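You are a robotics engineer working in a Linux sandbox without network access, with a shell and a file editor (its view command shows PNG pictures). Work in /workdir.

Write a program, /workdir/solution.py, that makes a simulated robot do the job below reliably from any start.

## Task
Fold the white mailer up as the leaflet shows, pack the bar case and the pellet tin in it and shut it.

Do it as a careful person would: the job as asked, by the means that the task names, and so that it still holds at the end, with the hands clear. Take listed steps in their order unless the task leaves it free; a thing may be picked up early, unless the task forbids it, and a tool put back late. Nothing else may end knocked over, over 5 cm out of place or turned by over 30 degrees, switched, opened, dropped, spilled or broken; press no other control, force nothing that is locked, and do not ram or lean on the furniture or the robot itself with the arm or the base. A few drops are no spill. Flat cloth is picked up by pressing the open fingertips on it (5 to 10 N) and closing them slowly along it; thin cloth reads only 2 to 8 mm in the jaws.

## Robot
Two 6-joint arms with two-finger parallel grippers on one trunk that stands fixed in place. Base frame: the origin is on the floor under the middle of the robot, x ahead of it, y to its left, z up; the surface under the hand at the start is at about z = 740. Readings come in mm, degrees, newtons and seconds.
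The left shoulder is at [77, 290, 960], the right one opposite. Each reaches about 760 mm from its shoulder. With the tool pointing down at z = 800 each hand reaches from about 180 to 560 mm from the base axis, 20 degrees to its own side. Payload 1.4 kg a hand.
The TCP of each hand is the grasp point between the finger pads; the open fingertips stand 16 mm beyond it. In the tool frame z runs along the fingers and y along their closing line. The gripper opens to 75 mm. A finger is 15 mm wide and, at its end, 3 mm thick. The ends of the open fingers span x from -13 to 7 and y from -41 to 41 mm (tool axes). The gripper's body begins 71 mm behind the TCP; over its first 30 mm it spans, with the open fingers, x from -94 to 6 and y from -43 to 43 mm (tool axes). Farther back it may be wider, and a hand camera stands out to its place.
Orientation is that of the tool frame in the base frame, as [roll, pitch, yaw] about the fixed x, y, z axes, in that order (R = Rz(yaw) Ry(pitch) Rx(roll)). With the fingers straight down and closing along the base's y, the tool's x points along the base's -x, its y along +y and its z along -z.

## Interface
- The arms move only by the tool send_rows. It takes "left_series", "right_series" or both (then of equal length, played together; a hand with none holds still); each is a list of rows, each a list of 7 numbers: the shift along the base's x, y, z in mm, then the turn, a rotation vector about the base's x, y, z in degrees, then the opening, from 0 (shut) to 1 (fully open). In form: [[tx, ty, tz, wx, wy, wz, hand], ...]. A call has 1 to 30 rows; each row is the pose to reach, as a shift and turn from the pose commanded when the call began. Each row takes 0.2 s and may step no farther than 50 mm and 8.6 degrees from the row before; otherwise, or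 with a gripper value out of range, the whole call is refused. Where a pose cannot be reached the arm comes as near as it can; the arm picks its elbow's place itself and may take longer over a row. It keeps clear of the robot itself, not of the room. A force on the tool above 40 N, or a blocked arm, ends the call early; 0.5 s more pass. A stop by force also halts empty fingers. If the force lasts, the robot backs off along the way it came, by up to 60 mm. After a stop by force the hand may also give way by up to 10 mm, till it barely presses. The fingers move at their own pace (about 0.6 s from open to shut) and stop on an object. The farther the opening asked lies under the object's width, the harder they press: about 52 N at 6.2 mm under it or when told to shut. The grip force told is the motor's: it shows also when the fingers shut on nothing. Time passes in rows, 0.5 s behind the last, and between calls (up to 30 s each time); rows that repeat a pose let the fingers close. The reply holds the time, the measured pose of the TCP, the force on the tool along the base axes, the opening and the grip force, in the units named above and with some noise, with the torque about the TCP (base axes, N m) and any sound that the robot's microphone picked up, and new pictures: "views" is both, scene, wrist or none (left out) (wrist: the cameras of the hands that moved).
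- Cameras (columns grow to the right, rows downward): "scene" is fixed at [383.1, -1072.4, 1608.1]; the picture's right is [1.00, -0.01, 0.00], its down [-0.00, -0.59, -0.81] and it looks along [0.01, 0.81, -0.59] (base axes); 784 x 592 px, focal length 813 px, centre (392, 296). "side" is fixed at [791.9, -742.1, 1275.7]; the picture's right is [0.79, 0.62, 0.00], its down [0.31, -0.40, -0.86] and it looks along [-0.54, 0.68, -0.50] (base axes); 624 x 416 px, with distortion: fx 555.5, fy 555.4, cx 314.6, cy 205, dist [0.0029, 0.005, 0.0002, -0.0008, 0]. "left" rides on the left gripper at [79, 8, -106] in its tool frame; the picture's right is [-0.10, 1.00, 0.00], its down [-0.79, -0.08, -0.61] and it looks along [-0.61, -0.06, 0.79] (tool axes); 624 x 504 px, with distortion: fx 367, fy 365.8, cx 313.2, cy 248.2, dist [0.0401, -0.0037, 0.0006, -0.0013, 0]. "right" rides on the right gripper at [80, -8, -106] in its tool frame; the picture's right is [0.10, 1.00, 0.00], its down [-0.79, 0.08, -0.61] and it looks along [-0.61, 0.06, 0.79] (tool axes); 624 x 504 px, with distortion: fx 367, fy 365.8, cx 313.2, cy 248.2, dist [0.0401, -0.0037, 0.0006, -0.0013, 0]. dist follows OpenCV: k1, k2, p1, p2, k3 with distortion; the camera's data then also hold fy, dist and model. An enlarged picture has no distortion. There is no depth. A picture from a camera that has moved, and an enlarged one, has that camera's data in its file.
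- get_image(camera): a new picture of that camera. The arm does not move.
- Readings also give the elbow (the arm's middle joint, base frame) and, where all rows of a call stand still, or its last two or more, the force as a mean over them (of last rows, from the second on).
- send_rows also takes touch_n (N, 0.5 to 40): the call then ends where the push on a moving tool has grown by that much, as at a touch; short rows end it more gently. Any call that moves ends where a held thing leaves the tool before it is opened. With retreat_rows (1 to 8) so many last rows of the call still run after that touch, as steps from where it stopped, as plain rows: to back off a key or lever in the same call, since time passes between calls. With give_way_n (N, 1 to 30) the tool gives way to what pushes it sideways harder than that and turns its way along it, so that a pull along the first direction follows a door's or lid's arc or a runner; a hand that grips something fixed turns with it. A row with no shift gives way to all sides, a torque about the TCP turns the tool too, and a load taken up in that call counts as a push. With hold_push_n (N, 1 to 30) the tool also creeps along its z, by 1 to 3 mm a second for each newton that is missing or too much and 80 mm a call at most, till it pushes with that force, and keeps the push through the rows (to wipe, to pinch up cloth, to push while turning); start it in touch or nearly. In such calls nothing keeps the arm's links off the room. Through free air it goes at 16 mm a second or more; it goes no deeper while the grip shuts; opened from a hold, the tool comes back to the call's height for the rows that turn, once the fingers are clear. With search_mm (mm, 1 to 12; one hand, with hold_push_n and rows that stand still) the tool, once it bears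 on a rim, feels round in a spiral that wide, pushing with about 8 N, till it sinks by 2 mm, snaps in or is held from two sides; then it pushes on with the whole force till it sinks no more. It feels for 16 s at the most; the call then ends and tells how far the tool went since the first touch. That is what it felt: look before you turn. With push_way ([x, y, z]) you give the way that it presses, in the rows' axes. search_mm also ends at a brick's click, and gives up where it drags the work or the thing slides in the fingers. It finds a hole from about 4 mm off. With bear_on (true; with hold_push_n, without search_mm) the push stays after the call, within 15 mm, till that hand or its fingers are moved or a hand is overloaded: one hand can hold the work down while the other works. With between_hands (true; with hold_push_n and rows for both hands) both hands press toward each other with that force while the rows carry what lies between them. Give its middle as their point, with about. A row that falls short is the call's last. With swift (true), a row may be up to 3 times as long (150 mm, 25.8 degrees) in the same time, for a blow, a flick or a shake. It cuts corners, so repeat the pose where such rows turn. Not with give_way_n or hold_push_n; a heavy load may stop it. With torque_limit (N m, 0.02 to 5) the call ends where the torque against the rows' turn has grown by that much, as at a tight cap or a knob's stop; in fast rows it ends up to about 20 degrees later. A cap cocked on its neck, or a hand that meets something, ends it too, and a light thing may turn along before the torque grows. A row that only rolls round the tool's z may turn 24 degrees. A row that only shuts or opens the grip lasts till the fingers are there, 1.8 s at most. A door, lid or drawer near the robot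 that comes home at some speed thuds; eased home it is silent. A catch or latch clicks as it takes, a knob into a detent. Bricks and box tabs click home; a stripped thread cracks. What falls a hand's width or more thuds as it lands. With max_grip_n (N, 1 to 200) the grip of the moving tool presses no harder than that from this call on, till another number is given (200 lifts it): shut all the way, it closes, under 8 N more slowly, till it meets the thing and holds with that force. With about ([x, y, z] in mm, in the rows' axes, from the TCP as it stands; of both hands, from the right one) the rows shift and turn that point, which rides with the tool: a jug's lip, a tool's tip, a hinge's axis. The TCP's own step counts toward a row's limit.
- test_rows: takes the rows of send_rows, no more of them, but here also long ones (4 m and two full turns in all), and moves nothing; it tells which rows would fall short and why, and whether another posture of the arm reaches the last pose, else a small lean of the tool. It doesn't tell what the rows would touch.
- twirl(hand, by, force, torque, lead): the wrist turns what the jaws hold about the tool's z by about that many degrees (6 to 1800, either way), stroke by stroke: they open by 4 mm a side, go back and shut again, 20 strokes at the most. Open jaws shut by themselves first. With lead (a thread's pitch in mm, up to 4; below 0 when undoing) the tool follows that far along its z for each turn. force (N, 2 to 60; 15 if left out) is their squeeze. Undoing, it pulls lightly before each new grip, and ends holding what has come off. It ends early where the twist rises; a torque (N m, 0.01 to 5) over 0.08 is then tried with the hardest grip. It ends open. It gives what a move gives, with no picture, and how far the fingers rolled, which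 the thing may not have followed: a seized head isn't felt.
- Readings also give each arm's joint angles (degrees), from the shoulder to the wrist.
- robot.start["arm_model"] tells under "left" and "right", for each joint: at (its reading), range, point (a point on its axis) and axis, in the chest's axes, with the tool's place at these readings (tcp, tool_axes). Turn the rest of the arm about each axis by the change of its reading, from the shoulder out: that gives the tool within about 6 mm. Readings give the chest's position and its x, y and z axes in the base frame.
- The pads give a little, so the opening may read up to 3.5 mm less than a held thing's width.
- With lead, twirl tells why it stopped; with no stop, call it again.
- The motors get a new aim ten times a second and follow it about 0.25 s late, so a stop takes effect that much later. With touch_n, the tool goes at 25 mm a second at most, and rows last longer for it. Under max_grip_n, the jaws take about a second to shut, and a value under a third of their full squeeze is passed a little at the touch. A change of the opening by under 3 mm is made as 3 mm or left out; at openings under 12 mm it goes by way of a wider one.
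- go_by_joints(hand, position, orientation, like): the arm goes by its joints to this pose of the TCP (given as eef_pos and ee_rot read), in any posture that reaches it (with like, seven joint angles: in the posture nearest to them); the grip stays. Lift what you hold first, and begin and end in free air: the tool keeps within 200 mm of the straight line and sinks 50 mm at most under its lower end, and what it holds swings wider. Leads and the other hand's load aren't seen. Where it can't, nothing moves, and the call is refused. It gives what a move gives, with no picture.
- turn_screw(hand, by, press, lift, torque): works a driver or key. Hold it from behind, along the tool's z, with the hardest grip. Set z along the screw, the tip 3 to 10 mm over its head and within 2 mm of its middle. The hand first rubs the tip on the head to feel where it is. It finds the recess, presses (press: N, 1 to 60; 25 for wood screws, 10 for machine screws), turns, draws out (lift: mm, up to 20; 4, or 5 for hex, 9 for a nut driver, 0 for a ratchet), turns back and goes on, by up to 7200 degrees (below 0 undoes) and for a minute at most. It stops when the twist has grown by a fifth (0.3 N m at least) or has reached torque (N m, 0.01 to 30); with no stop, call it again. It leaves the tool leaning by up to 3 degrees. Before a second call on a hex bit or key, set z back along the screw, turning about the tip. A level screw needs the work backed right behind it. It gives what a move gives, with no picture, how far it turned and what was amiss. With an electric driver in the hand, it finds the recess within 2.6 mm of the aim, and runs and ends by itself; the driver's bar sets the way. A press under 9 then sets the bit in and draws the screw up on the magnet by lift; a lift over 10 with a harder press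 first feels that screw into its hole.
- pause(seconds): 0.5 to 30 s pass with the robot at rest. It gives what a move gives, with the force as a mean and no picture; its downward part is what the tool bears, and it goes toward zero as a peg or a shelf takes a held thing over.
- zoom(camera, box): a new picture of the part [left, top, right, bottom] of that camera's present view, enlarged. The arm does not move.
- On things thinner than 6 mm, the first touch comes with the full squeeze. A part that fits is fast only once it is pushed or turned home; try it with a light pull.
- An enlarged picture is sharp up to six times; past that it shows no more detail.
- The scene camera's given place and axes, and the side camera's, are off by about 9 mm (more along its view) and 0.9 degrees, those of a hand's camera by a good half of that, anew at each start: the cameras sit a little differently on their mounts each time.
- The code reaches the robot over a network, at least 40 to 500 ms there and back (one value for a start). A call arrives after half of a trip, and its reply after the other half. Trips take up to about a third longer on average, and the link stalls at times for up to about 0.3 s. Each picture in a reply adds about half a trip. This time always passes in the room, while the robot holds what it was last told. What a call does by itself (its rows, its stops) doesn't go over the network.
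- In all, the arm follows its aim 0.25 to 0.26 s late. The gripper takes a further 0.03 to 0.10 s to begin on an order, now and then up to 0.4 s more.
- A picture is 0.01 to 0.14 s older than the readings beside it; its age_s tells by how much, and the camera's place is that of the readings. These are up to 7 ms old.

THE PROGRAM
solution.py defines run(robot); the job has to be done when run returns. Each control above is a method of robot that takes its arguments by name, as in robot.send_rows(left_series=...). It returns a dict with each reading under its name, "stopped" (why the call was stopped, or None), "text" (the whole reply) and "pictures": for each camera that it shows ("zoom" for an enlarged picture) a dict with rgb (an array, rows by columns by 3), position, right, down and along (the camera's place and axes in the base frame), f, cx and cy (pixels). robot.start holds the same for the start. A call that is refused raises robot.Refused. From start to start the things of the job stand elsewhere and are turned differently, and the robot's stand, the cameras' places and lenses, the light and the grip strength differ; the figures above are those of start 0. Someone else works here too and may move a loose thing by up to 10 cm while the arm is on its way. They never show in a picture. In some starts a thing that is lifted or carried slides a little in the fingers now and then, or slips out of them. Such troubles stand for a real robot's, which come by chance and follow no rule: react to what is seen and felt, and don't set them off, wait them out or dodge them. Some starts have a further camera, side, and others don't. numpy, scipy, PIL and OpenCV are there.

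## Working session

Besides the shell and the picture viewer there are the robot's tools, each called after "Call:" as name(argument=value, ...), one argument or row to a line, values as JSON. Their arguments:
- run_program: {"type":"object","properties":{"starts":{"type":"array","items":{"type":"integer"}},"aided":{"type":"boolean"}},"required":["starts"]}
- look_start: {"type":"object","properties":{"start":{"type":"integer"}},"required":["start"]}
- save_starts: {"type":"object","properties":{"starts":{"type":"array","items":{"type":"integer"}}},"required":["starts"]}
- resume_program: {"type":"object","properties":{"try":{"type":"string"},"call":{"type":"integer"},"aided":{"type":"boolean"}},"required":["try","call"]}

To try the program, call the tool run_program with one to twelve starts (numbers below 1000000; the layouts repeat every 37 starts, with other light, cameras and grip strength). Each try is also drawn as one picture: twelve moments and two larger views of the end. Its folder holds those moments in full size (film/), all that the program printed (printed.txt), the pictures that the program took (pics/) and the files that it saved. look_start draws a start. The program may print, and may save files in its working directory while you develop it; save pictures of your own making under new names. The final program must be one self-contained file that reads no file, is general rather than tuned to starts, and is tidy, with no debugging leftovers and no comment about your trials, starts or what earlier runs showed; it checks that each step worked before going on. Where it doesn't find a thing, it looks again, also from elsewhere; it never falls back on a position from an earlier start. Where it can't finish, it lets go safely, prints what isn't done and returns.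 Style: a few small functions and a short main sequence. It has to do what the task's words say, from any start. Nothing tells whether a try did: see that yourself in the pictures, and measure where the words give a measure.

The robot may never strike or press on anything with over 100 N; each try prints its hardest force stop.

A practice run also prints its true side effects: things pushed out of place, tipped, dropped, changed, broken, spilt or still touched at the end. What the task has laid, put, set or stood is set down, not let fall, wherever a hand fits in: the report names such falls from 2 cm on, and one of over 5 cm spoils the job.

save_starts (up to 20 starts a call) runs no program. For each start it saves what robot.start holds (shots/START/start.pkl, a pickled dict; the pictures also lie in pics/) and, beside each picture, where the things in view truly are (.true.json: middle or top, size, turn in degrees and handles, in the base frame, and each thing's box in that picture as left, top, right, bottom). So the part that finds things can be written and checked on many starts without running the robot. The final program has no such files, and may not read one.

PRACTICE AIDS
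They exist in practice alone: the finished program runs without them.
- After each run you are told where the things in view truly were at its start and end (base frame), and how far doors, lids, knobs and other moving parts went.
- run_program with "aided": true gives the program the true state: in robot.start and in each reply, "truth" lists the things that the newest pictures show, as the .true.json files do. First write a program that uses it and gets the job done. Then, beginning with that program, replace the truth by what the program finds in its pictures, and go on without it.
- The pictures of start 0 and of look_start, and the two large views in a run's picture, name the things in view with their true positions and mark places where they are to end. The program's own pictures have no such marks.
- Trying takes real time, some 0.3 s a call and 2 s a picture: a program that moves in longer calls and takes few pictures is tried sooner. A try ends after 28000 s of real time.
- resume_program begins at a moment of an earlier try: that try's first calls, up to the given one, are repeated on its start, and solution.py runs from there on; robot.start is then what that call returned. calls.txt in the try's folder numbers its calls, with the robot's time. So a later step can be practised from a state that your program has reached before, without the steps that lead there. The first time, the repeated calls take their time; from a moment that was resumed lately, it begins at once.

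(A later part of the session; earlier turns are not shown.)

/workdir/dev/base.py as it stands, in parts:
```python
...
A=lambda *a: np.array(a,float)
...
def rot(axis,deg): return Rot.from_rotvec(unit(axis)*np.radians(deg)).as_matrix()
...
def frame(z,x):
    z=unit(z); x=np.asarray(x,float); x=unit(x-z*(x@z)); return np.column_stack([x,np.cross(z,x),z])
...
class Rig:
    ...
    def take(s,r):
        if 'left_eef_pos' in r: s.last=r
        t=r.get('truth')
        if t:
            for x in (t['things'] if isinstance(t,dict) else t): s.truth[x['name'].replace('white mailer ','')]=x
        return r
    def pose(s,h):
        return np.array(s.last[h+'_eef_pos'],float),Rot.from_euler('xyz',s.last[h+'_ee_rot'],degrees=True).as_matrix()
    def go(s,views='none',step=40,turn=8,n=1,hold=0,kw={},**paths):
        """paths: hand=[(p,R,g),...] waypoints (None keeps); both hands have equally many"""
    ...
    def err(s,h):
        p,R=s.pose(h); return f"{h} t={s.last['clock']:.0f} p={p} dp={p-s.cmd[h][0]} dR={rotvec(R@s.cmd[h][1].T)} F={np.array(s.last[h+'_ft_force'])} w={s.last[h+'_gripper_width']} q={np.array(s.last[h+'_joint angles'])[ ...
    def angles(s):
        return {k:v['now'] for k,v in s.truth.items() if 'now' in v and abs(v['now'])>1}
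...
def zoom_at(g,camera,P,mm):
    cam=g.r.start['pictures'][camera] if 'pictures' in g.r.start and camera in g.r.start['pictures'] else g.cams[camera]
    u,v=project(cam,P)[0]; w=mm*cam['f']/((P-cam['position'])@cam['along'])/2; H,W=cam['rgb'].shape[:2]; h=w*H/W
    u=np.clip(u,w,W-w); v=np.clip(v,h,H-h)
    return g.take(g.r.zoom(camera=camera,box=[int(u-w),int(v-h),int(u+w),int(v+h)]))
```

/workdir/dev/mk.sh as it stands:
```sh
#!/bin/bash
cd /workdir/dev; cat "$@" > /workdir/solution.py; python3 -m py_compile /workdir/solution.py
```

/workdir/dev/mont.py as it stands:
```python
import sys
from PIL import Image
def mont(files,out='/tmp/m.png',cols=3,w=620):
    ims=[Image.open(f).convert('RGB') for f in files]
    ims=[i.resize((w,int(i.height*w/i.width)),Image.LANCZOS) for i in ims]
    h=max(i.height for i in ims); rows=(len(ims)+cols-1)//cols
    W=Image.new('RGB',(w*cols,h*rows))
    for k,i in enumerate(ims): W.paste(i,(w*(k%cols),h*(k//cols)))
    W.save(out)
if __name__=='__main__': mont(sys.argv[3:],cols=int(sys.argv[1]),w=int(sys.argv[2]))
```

View /tmp/m.png

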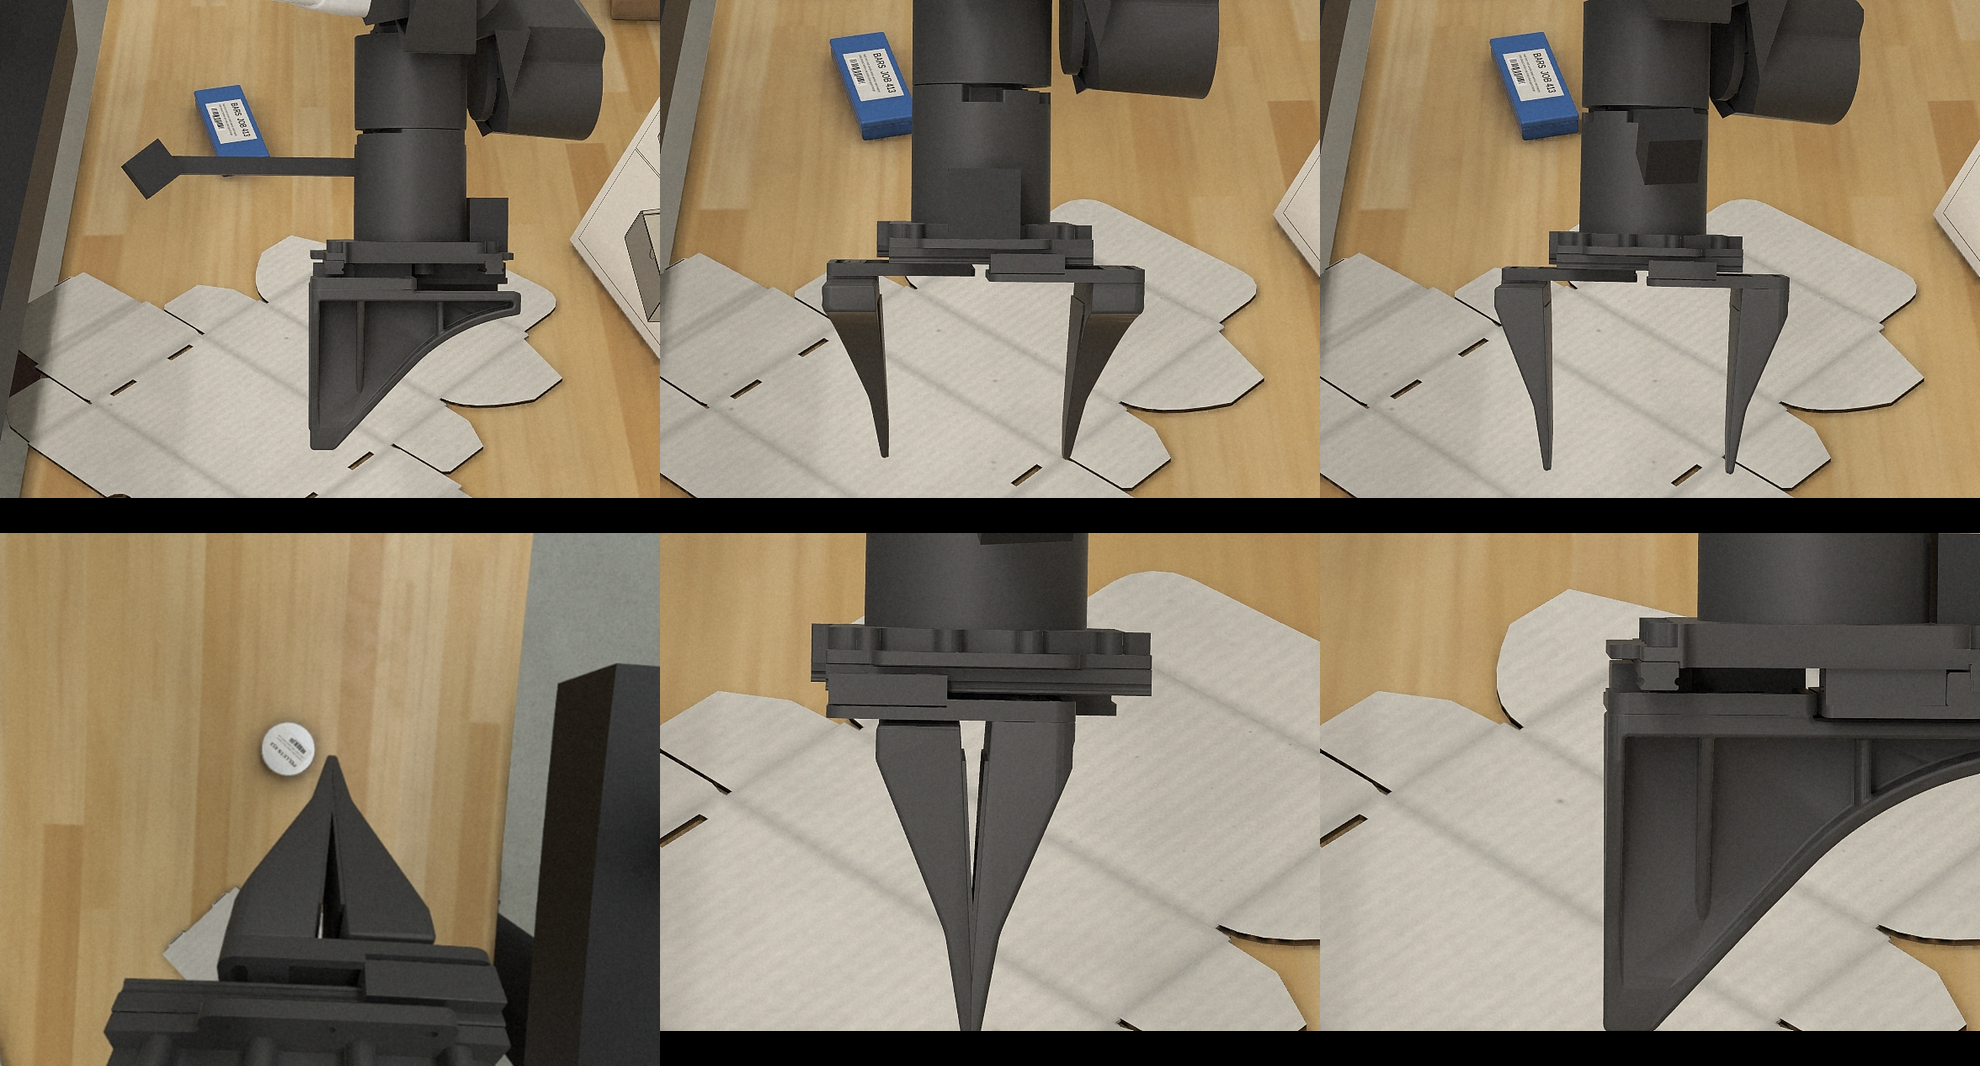

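```bash
cd /workdir/dev && cat >> base.py <<'E'
def box_frame(g):
    m=g.truth['white mailer']; a=np.radians(m['yaw']); c=np.array(m['centre']); c[2]=740
    R=rot([0,0,1],m['yaw'])
    return c,R
def tip_pose(P,R,finger=0,g=0):
    """TCP place that puts the end of a finger (+1/-1: side along tool y, 0: middle) at P"""
    return P-R@A(0,finger*(37.5*g+1.5),16)
E
cat > e2.py <<'E'
def run(robot):
    t0=time.time()
    g=Rig(robot)
    c,B=box_frame(g); W=lambda x,y,z: c+B@A(x,y,z)
    X,Y,Z=B.T
    def st(tag,cam='side'):
        g.take(robot.get_image(camera=cam)); m=g.truth['white mailer']
        print(tag,f'rt={time.time()-t0:.0f}',g.angles(),m['centre'],m['yaw'],m['tilt'],'\n    ',g.err('right'))
    RL=frame(-Z+0.45*X,-Y)
    # right hand leans outward, jaws close along X
    RR=frame(-Z-0.6*X,-Y)
    g.go(left=[(tip_pose(W(-40,0,80),RL),RL,0)],right=[(tip_pose(W(245,0,60),RR),RR,0)],hold=2)
    g.go(left=[(tip_pose(W(-40,0,-14),RL),RL,0)],right=[(tip_pose(W(245,0,-4),RR),RR,0)],step=12,hold=2)
    print(g.err('left')); st('down')
    g.go(right=[(tip_pose(W(215,0,-4),RR),RR,0)],step=5,hold=1); st('pushed')
    g.go(right=[(tip_pose(W(212,0,15),RR),RR,0)],step=4,hold=1); st('lifted')
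    zoom_at(g,'side',W(200,0,0),200)
    g.go(right=[(tip_pose(W(190,0,25),RR),RR,0)],step=4,hold=1); st('lifted2')
    g.go(right=[(tip_pose(W(140,0,35),RR),RR,0)],step=6,hold=1); st('lifted3')
    g.go(right=[(tip_pose(W(100,0,40),RR),RR,0)],step=6,hold=1); st('lifted4')
    g.go(right=[(tip_pose(W(200,0,60),RR),RR,0)],step=10,hold=1); st('back')
    robot.pause(seconds=10); st('later')
E
./mk.sh base.py e2.py
```

```text
(no output)
```

Call:
run_program(
  starts=[29],
  aided=true,
)

```text
start 29: the program ran to its end; ended at 30 s after 18 calls; force stops 0; side effects: sample mailer is still touched; picture: runs/005_start29/film.png
truly, at the start (base frame, mm): white mailer middle [295.0, -10.0, 741.0], turned -87.0 degrees; bar case middle [456.0, 367.0, 748.0], turned 36.0 degrees; white mailer inside top [299.0, -9.0, 743.0], turned -87.0 degrees; pellet tin middle [430.0, -239.0, 748.0], turned 76.0 degrees; white mailer left outer wall middle [289.0, 119.0, 741.0], turned to -0.0 degrees (shut 90.0, open 0.0); white mailer left wall top middle [287.0, 153.0, 741.0], turned to 0.0 degrees (shut 90.0, open 0.0); white mailer left inner wall middle [286.0, 186.0, 741.0], turned to 0.0 degrees (shut 90.0, open 0.0); white mailer left back ear middle [372.0, 113.0, 741.0], turned to 0.0 degrees (shut 90.0, open 0.0); white mailer left front ear middle [206.0, 105.0, 741.0], turned to -0.0 degrees (shut 90.0, open 0.0); white mailer left lid wing middle [457.0, 107.0, 741.0], turned to 0.0 degrees (shut 90.0, open 0.0); white mailer back wall middle [379.0, -6.0, 741.0], turned to -0.0 degrees (shut 90.0, open 0.0); white mailer front wall middle [210.0, -13.0, 741.0], turned to 0.0 degrees (shut 90.0, open 0.0); white mailer right front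 ear middle [217.0, -132.0, 741.0], turned to -0.0 degrees (shut 90.0, open 0.0); white mailer right outer wall middle [300.0, -138.0, 741.0], turned to -0.0 degrees (shut 90.0, open 0.0); white mailer lid middle [462.0, -2.0, 741.0], turned to -0.0 degrees (shut 90.0, open 0.0); white mailer right wall top middle [302.0, -172.0, 741.0], turned to 0.0 degrees (shut 90.0, open 0.0)
truly, at the end (base frame, mm): white mailer middle [296.0, -13.0, 741.0], turned -87.0 degrees; bar case middle [456.0, 367.0, 748.0], turned 36.0 degrees; white mailer inside top [300.0, -13.0, 743.0], turned -87.0 degrees; pellet tin middle [430.0, -239.0, 748.0], turned 76.0 degrees; white mailer right inner wall middle [304.0, -209.0, 742.0], turned to 0.0 degrees (shut 90.0, open 0.0); white mailer left outer wall middle [290.0, 116.0, 742.0], turned to 0.0 degrees (shut 90.0, open 0.0); white mailer right wall top middle [303.0, -176.0, 742.0], turned to -0.0 degrees (shut 90.0, open 0.0); white mailer back wall middle [380.0, -10.0, 741.0], turned to 0.0 degrees (shut 90.0, open 0.0); white mailer right outer wall middle [301.0, -142.0, 742.0], turned to 0.0 degrees (shut 90.0, open 0.0); white mailer left back ear middle [373.0, 109.0, 742.0], turned to 0.0 degrees (shut 90.0, open 0.0); white mailer front wall middle [211.0, -17.0, 742.0], turned to 0.0 degrees (shut 90.0, open 0.0); white mailer left wall top middle [288.0, 149.0, 742.0], turned to -0.0 degrees (shut 90.0, open 0.0); white mailer left front ear middle [207.0, 101.0, 742.0], turned to 0.0 degrees (shut 90.0, open 0.0); white mailer right front ear middle [218.0, -136.0, 742.0], turned to 0.0 degrees (shut 90.0, open 0.0); white mailer right back ear middle [384.0, -128.0, 742.0], turned to 0.0 degrees (shut 90.0,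 open 0.0); white mailer left inner wall middle [287.0, 183.0, 742.0], turned to -0.0 degrees (shut 90.0, open 0.0)
truly, parts that move: white mailer left outer wall turns from 90 (shut) to 0 (open) degrees: -0 at the start, -0 to -0 on the way, 0 at the end; white mailer left wall top turns from 90 (shut) to 0 (open) degrees: 0 at the start, 0 to 0 on the way, -0 at the end; white mailer left inner wall turns from 90 (shut) to 0 (open) degrees: 0 at the start, 0 to 0 on the way, -0 at the end; white mailer left back ear turns from 90 (shut) to 0 (open) degrees: 0 at the start, 0 to 0 on the way, 0 at the end; white mailer left front ear turns from 90 (shut) to 0 (open) degrees: -0 at the start, -0 to -0 on the way, 0 at the end; white mailer left lid wing turns from 90 (shut) to 0 (open) degrees: 0 at the start, 0 to 0 on the way, 0 at the end; white mailer back wall turns from 90 (shut) to 0 (open) degrees: -0 at the start, -0 to -0 on the way, 0 at the end; white mailer front wall turns from 90 (shut) to 0 (open) degrees: 0 at the start, 0 to 0 on the way, 0 at the end
left t=5 p=[295.9  33.  755.5] dp=[ 3.3 -3.5 14.9] dR=[-1.6 -0.2 -0.1] F=[-0.6  3.7  8.9] w=0.0 q=[ 34.9  33.7 123.8   5.9  69.9  40.7]
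down rt=18 {} [296.0, -13.0, 741.0] -87.0 0 
     right t=5 p=[ 309.4 -263.   757.9] dp=[ 1.1 -0.1  8.2] dR=[ 0.1  0.  -0.2] F=[-1.6 -2.2  7.7] w=0.0 q=[ -8.9  33.4 125.3  28.3  59.6 -13.6]
pushed rt=29 {} [296.0, -13.0, 741.0] -87.0 0 
     right t=7 p=[ 308.3 -260.7  757.7] dp=[  1.6 -27.8   8. ] dR=[-5.6  0.4 -0.6] F=[ -1.  -14.9  17.3] w=0.0 q=[ -5.8  31.3 126.7  26.6  64.9  -9. ]
lifted rt=39 {} [296.0, -13.0, 741.0] -87.0 0 
     right t=9 p=[ 306.4 -233.3  765.9] dp=[-0.1 -3.4 -2.8] dR=[-0.9 -0.   0.3] F=[ 0.2 -0.4  0.4] w=0.0 q=[ -2.7  30.1 127.9  25.5  60.1  -6.9]
lifted2 rt=53 {} [296.0, -13.0, 741.0] -87.0 0 
     right t=11 p=[ 304.7 -210.2  776.6] dp=[-0.7 -2.2 -2.1] dR=[-0.7  0.3  0.1] F=[ 0.2 -0.5  0. ] w=0.0 q=[  1.6  27.6 128.7  24.8  59.7  -1.7]
lifted3 rt=67 {} [296.0, -13.0, 741.0] -87.0 0 
     right t=14 p=[ 300.8 -159.5  787.1] dp=[-2.  -1.5 -1.6] dR=[-0.2  0.5  0. ] F=[ 0.   0.3 -0.6] w=0.0 q=[ 11.2  25.1 129.6  21.   59.4   9.5]
lifted4 rt=78 {} [296.0, -13.0, 741.0] -87.0 0 
     right t=16 p=[ 297.4 -119.8  792.4] dp=[-3.3 -1.7 -1.3] dR=[-0.1  0.6  0.1] F=[ 0.3 -0.2 -0.4] w=0.0 q=[ 18.7  24.5 129.   17.9  60.2  18. ]
back rt=93 {} [296.0, -13.0, 741.0] -87.0 0 
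     right t=19 p=[ 303.4 -217.8  810.3] dp=[-2.5  0.1 -3.4] dR=[-0.6  0.6  0. ] F=[-0.1  0.5  0.3] w=0.0 q=[  0.1  21.7 127.   33.7  59.7  -3.3]
later rt=141 {} [296.0, -13.0, 741.0] -87.0 0 
     right t=19 p=[ 303.4 -217.8  810.3] dp=[-2.5  0.1 -3.4] dR=[-0.6  0.6  0. ] F=[-0.1  0.5  0.3] w=0.0 q=[  0.1  21.7 127.   33.7  59.7  -3.3]
```

```bash
cd /workdir; d=$(ls -d runs/* | tail -1); cut -c1-230 $d/printed.txt; python3 dev/mont.py 3 620 $(ls $d/pics/*.png | tail -n +5 | head -9)
```

```text
left t=5 p=[295.9  33.  755.5] dp=[ 3.3 -3.5 14.9] dR=[-1.6 -0.2 -0.1] F=[-0.6  3.7  8.9] w=0.0 q=[ 34.9  33.7 123.8   5.9  69.9  40.7]
down rt=18 {} [296.0, -13.0, 741.0] -87.0 0 
     right t=5 p=[ 309.4 -263.   757.9] dp=[ 1.1 -0.1  8.2] dR=[ 0.1  0.  -0.2] F=[-1.6 -2.2  7.7] w=0.0 q=[ -8.9  33.4 125.3  28.3  59.6 -13.6]
pushed rt=29 {} [296.0, -13.0, 741.0] -87.0 0 
     right t=7 p=[ 308.3 -260.7  757.7] dp=[  1.6 -27.8   8. ] dR=[-5.6  0.4 -0.6] F=[ -1.  -14.9  17.3] w=0.0 q=[ -5.8  31.3 126.7  26.6  64.9  -9. ]
lifted rt=39 {} [296.0, -13.0, 741.0] -87.0 0 
     right t=9 p=[ 306.4 -233.3  765.9] dp=[-0.1 -3.4 -2.8] dR=[-0.9 -0.   0.3] F=[ 0.2 -0.4  0.4] w=0.0 q=[ -2.7  30.1 127.9  25.5  60.1  -6.9]
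lifted2 rt=53 {} [296.0, -13.0, 741.0] -87.0 0 
     right t=11 p=[ 304.7 -210.2  776.6] dp=[-0.7 -2.2 -2.1] dR=[-0.7  0.3  0.1] F=[ 0.2 -0.5  0. ] w=0.0 q=[  1.6  27.6 128.7  24.8  59.7  -1.7]
lifted3 rt=67 {} [296.0, -13.0, 741.0] -87.0 0 
     right t=14 p=[ 300.8 -159.5  787.1] dp=[-2.  -1.5 -1.6] dR=[-0.2  0.5  0. ] F=[ 0.   0.3 -0.6] w=0.0 q=[ 11.2  25.1 129.6  21.   59.4   9.5]
lifted4 rt=78 {} [296.0, -13.0, 741.0] -87.0 0 
     right t=16 p=[ 297.4 -119.8  792.4] dp=[-3.3 -1.7 -1.3] dR=[-0.1  0.6  0.1] F=[ 0.3 -0.2 -0.4] w=0.0 q=[ 18.7  24.5 129.   17.9  60.2  18. ]
back rt=93 {} [296.0, -13.0, 741.0] -87.0 0 
     right t=19 p=[ 303.4 -217.8  810.3] dp=[-2.5  0.1 -3.4] dR=[-0.6  0.6  0. ] F=[-0.1  0.5  0.3] w=0.0 q=[  0.1  21.7 127.   33.7  59.7  -3.3]
later rt=141 {} [296.0, -13.0, 741.0] -87.0 0 
     right t=19 p=[ 303.4 -217.8  810.3] dp=[-2.5  0.1 -3.4] dR=[-0.6  0.6  0. ] F=[-0.1  0.5  0.3] w=0.0 q=[  0.1  21.7 127.   33.7  59.7  -3.3]
```

View /tmp/m.png

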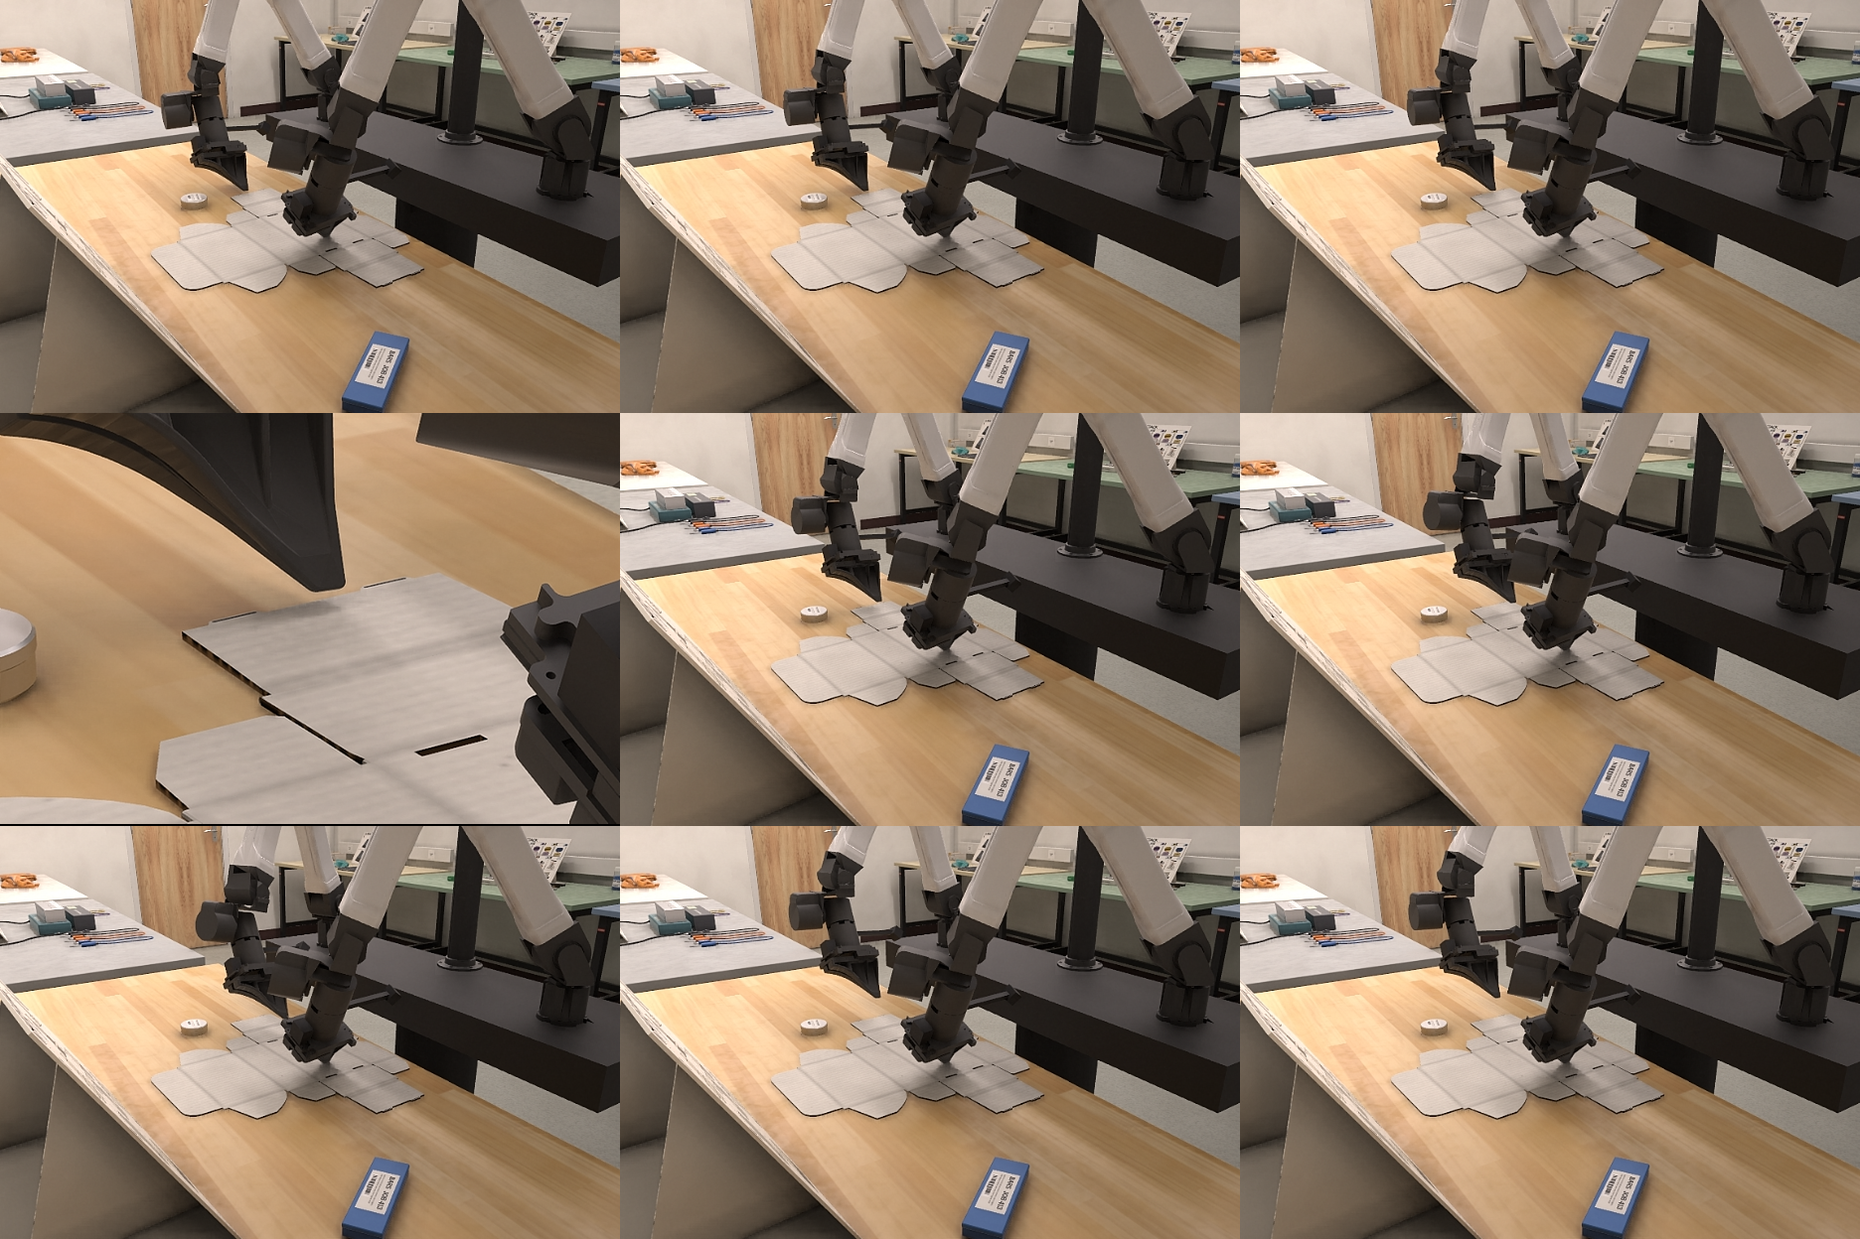

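```bash
cd /workdir/dev && cat > logrobot.py <<'E'
import time, pickle
class LogRobot:
    """development only: keeps every call and reply (without pixels) in log.pkl"""
    def __init__(s,r):
        s._r=r; s.start=r.start; s.Refused=r.Refused; s.log=[('start',{},s._strip(r.start),time.time())]
    def _strip(s,r):
        r={k:v for k,v in r.items()}
        if 'pictures' in r: r['pictures']={c:{k:v for k,v in p.items() if k!='rgb'} for c,p in r['pictures'].items()}
        return r
    def save(s):
        with open('log.pkl','wb') as f: pickle.dump(s.log,f)
    def __getattr__(s,n):
        f=getattr(s._r,n)
        def call(**k):
            r=f(**k); s.log.append((n,k,s._strip(r),time.time()))
            return r
        return call
_run=run
def run(robot):
    lr=LogRobot(robot)
    try: _run(lr)
    finally: lr.save()
E
cat > e3.py <<'E'
def run(robot):
    t0=time.time()
    g=Rig(robot)
    c,B=box_frame(g); W=lambda x,y,z: c+B@A(x,y,z)
    X,Y,Z=B.T
    tilt={295:0.0,324:0.3,345:0.6}[int(c[0])]
    def st(tag,cam='scene'):
        if cam: g.take(robot.get_image(camera=cam))
        m=g.truth['white mailer']
        print(tag,f'rt={time.time()-t0:.0f}',g.angles(),m['centre'],m['yaw'],m['tilt'],'\n    ',g.err('right'))
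    RL=frame(-Z+0.6*X,-Y)
    RR=frame(-Z-tilt*X,-Y)
    T=lambda x,y,z,R=RR:(tip_pose(W(x,y,z),R),R,0)
    g.go(left=[T(-40,0,50,RL)],right=[T(238,0,50)])
    g.go(left=[T(-40,0,-14,RL)],right=[T(238,0,-5)],step=16)
    dz=g.pose('right')[0][2]-g.cmd['right'][0][2]-5
    print(g.err('left'),dz); st('down',None)
    g.go(right=[T(238,0,dz),T(215,0,dz-0.5)],step=5); st('pushed',None)
    g.go(right=[T(210,0,dz+15)],step=4); st('lifted')
    zoom_at(g,'scene',W(200,0,0),200)
    g.go(right=[T(190,0,30),T(140,0,35)],step=8); st('lifted3',None)
    g.go(right=[T(100,0,40)],step=8); st('lifted4')
    g.go(right=[T(200,0,40)],step=20); st('back',None)
    g.go(right=[T(150,0,40),T(60,0,40)],step=15); st('over')
    g.go(right=[T(200,0,40)],step=20); st('back')
    g.take(robot.pause(seconds=2)); st('later',None)
E
./mk.sh base.py e3.py logrobot.py
```

```text
(no output)
```

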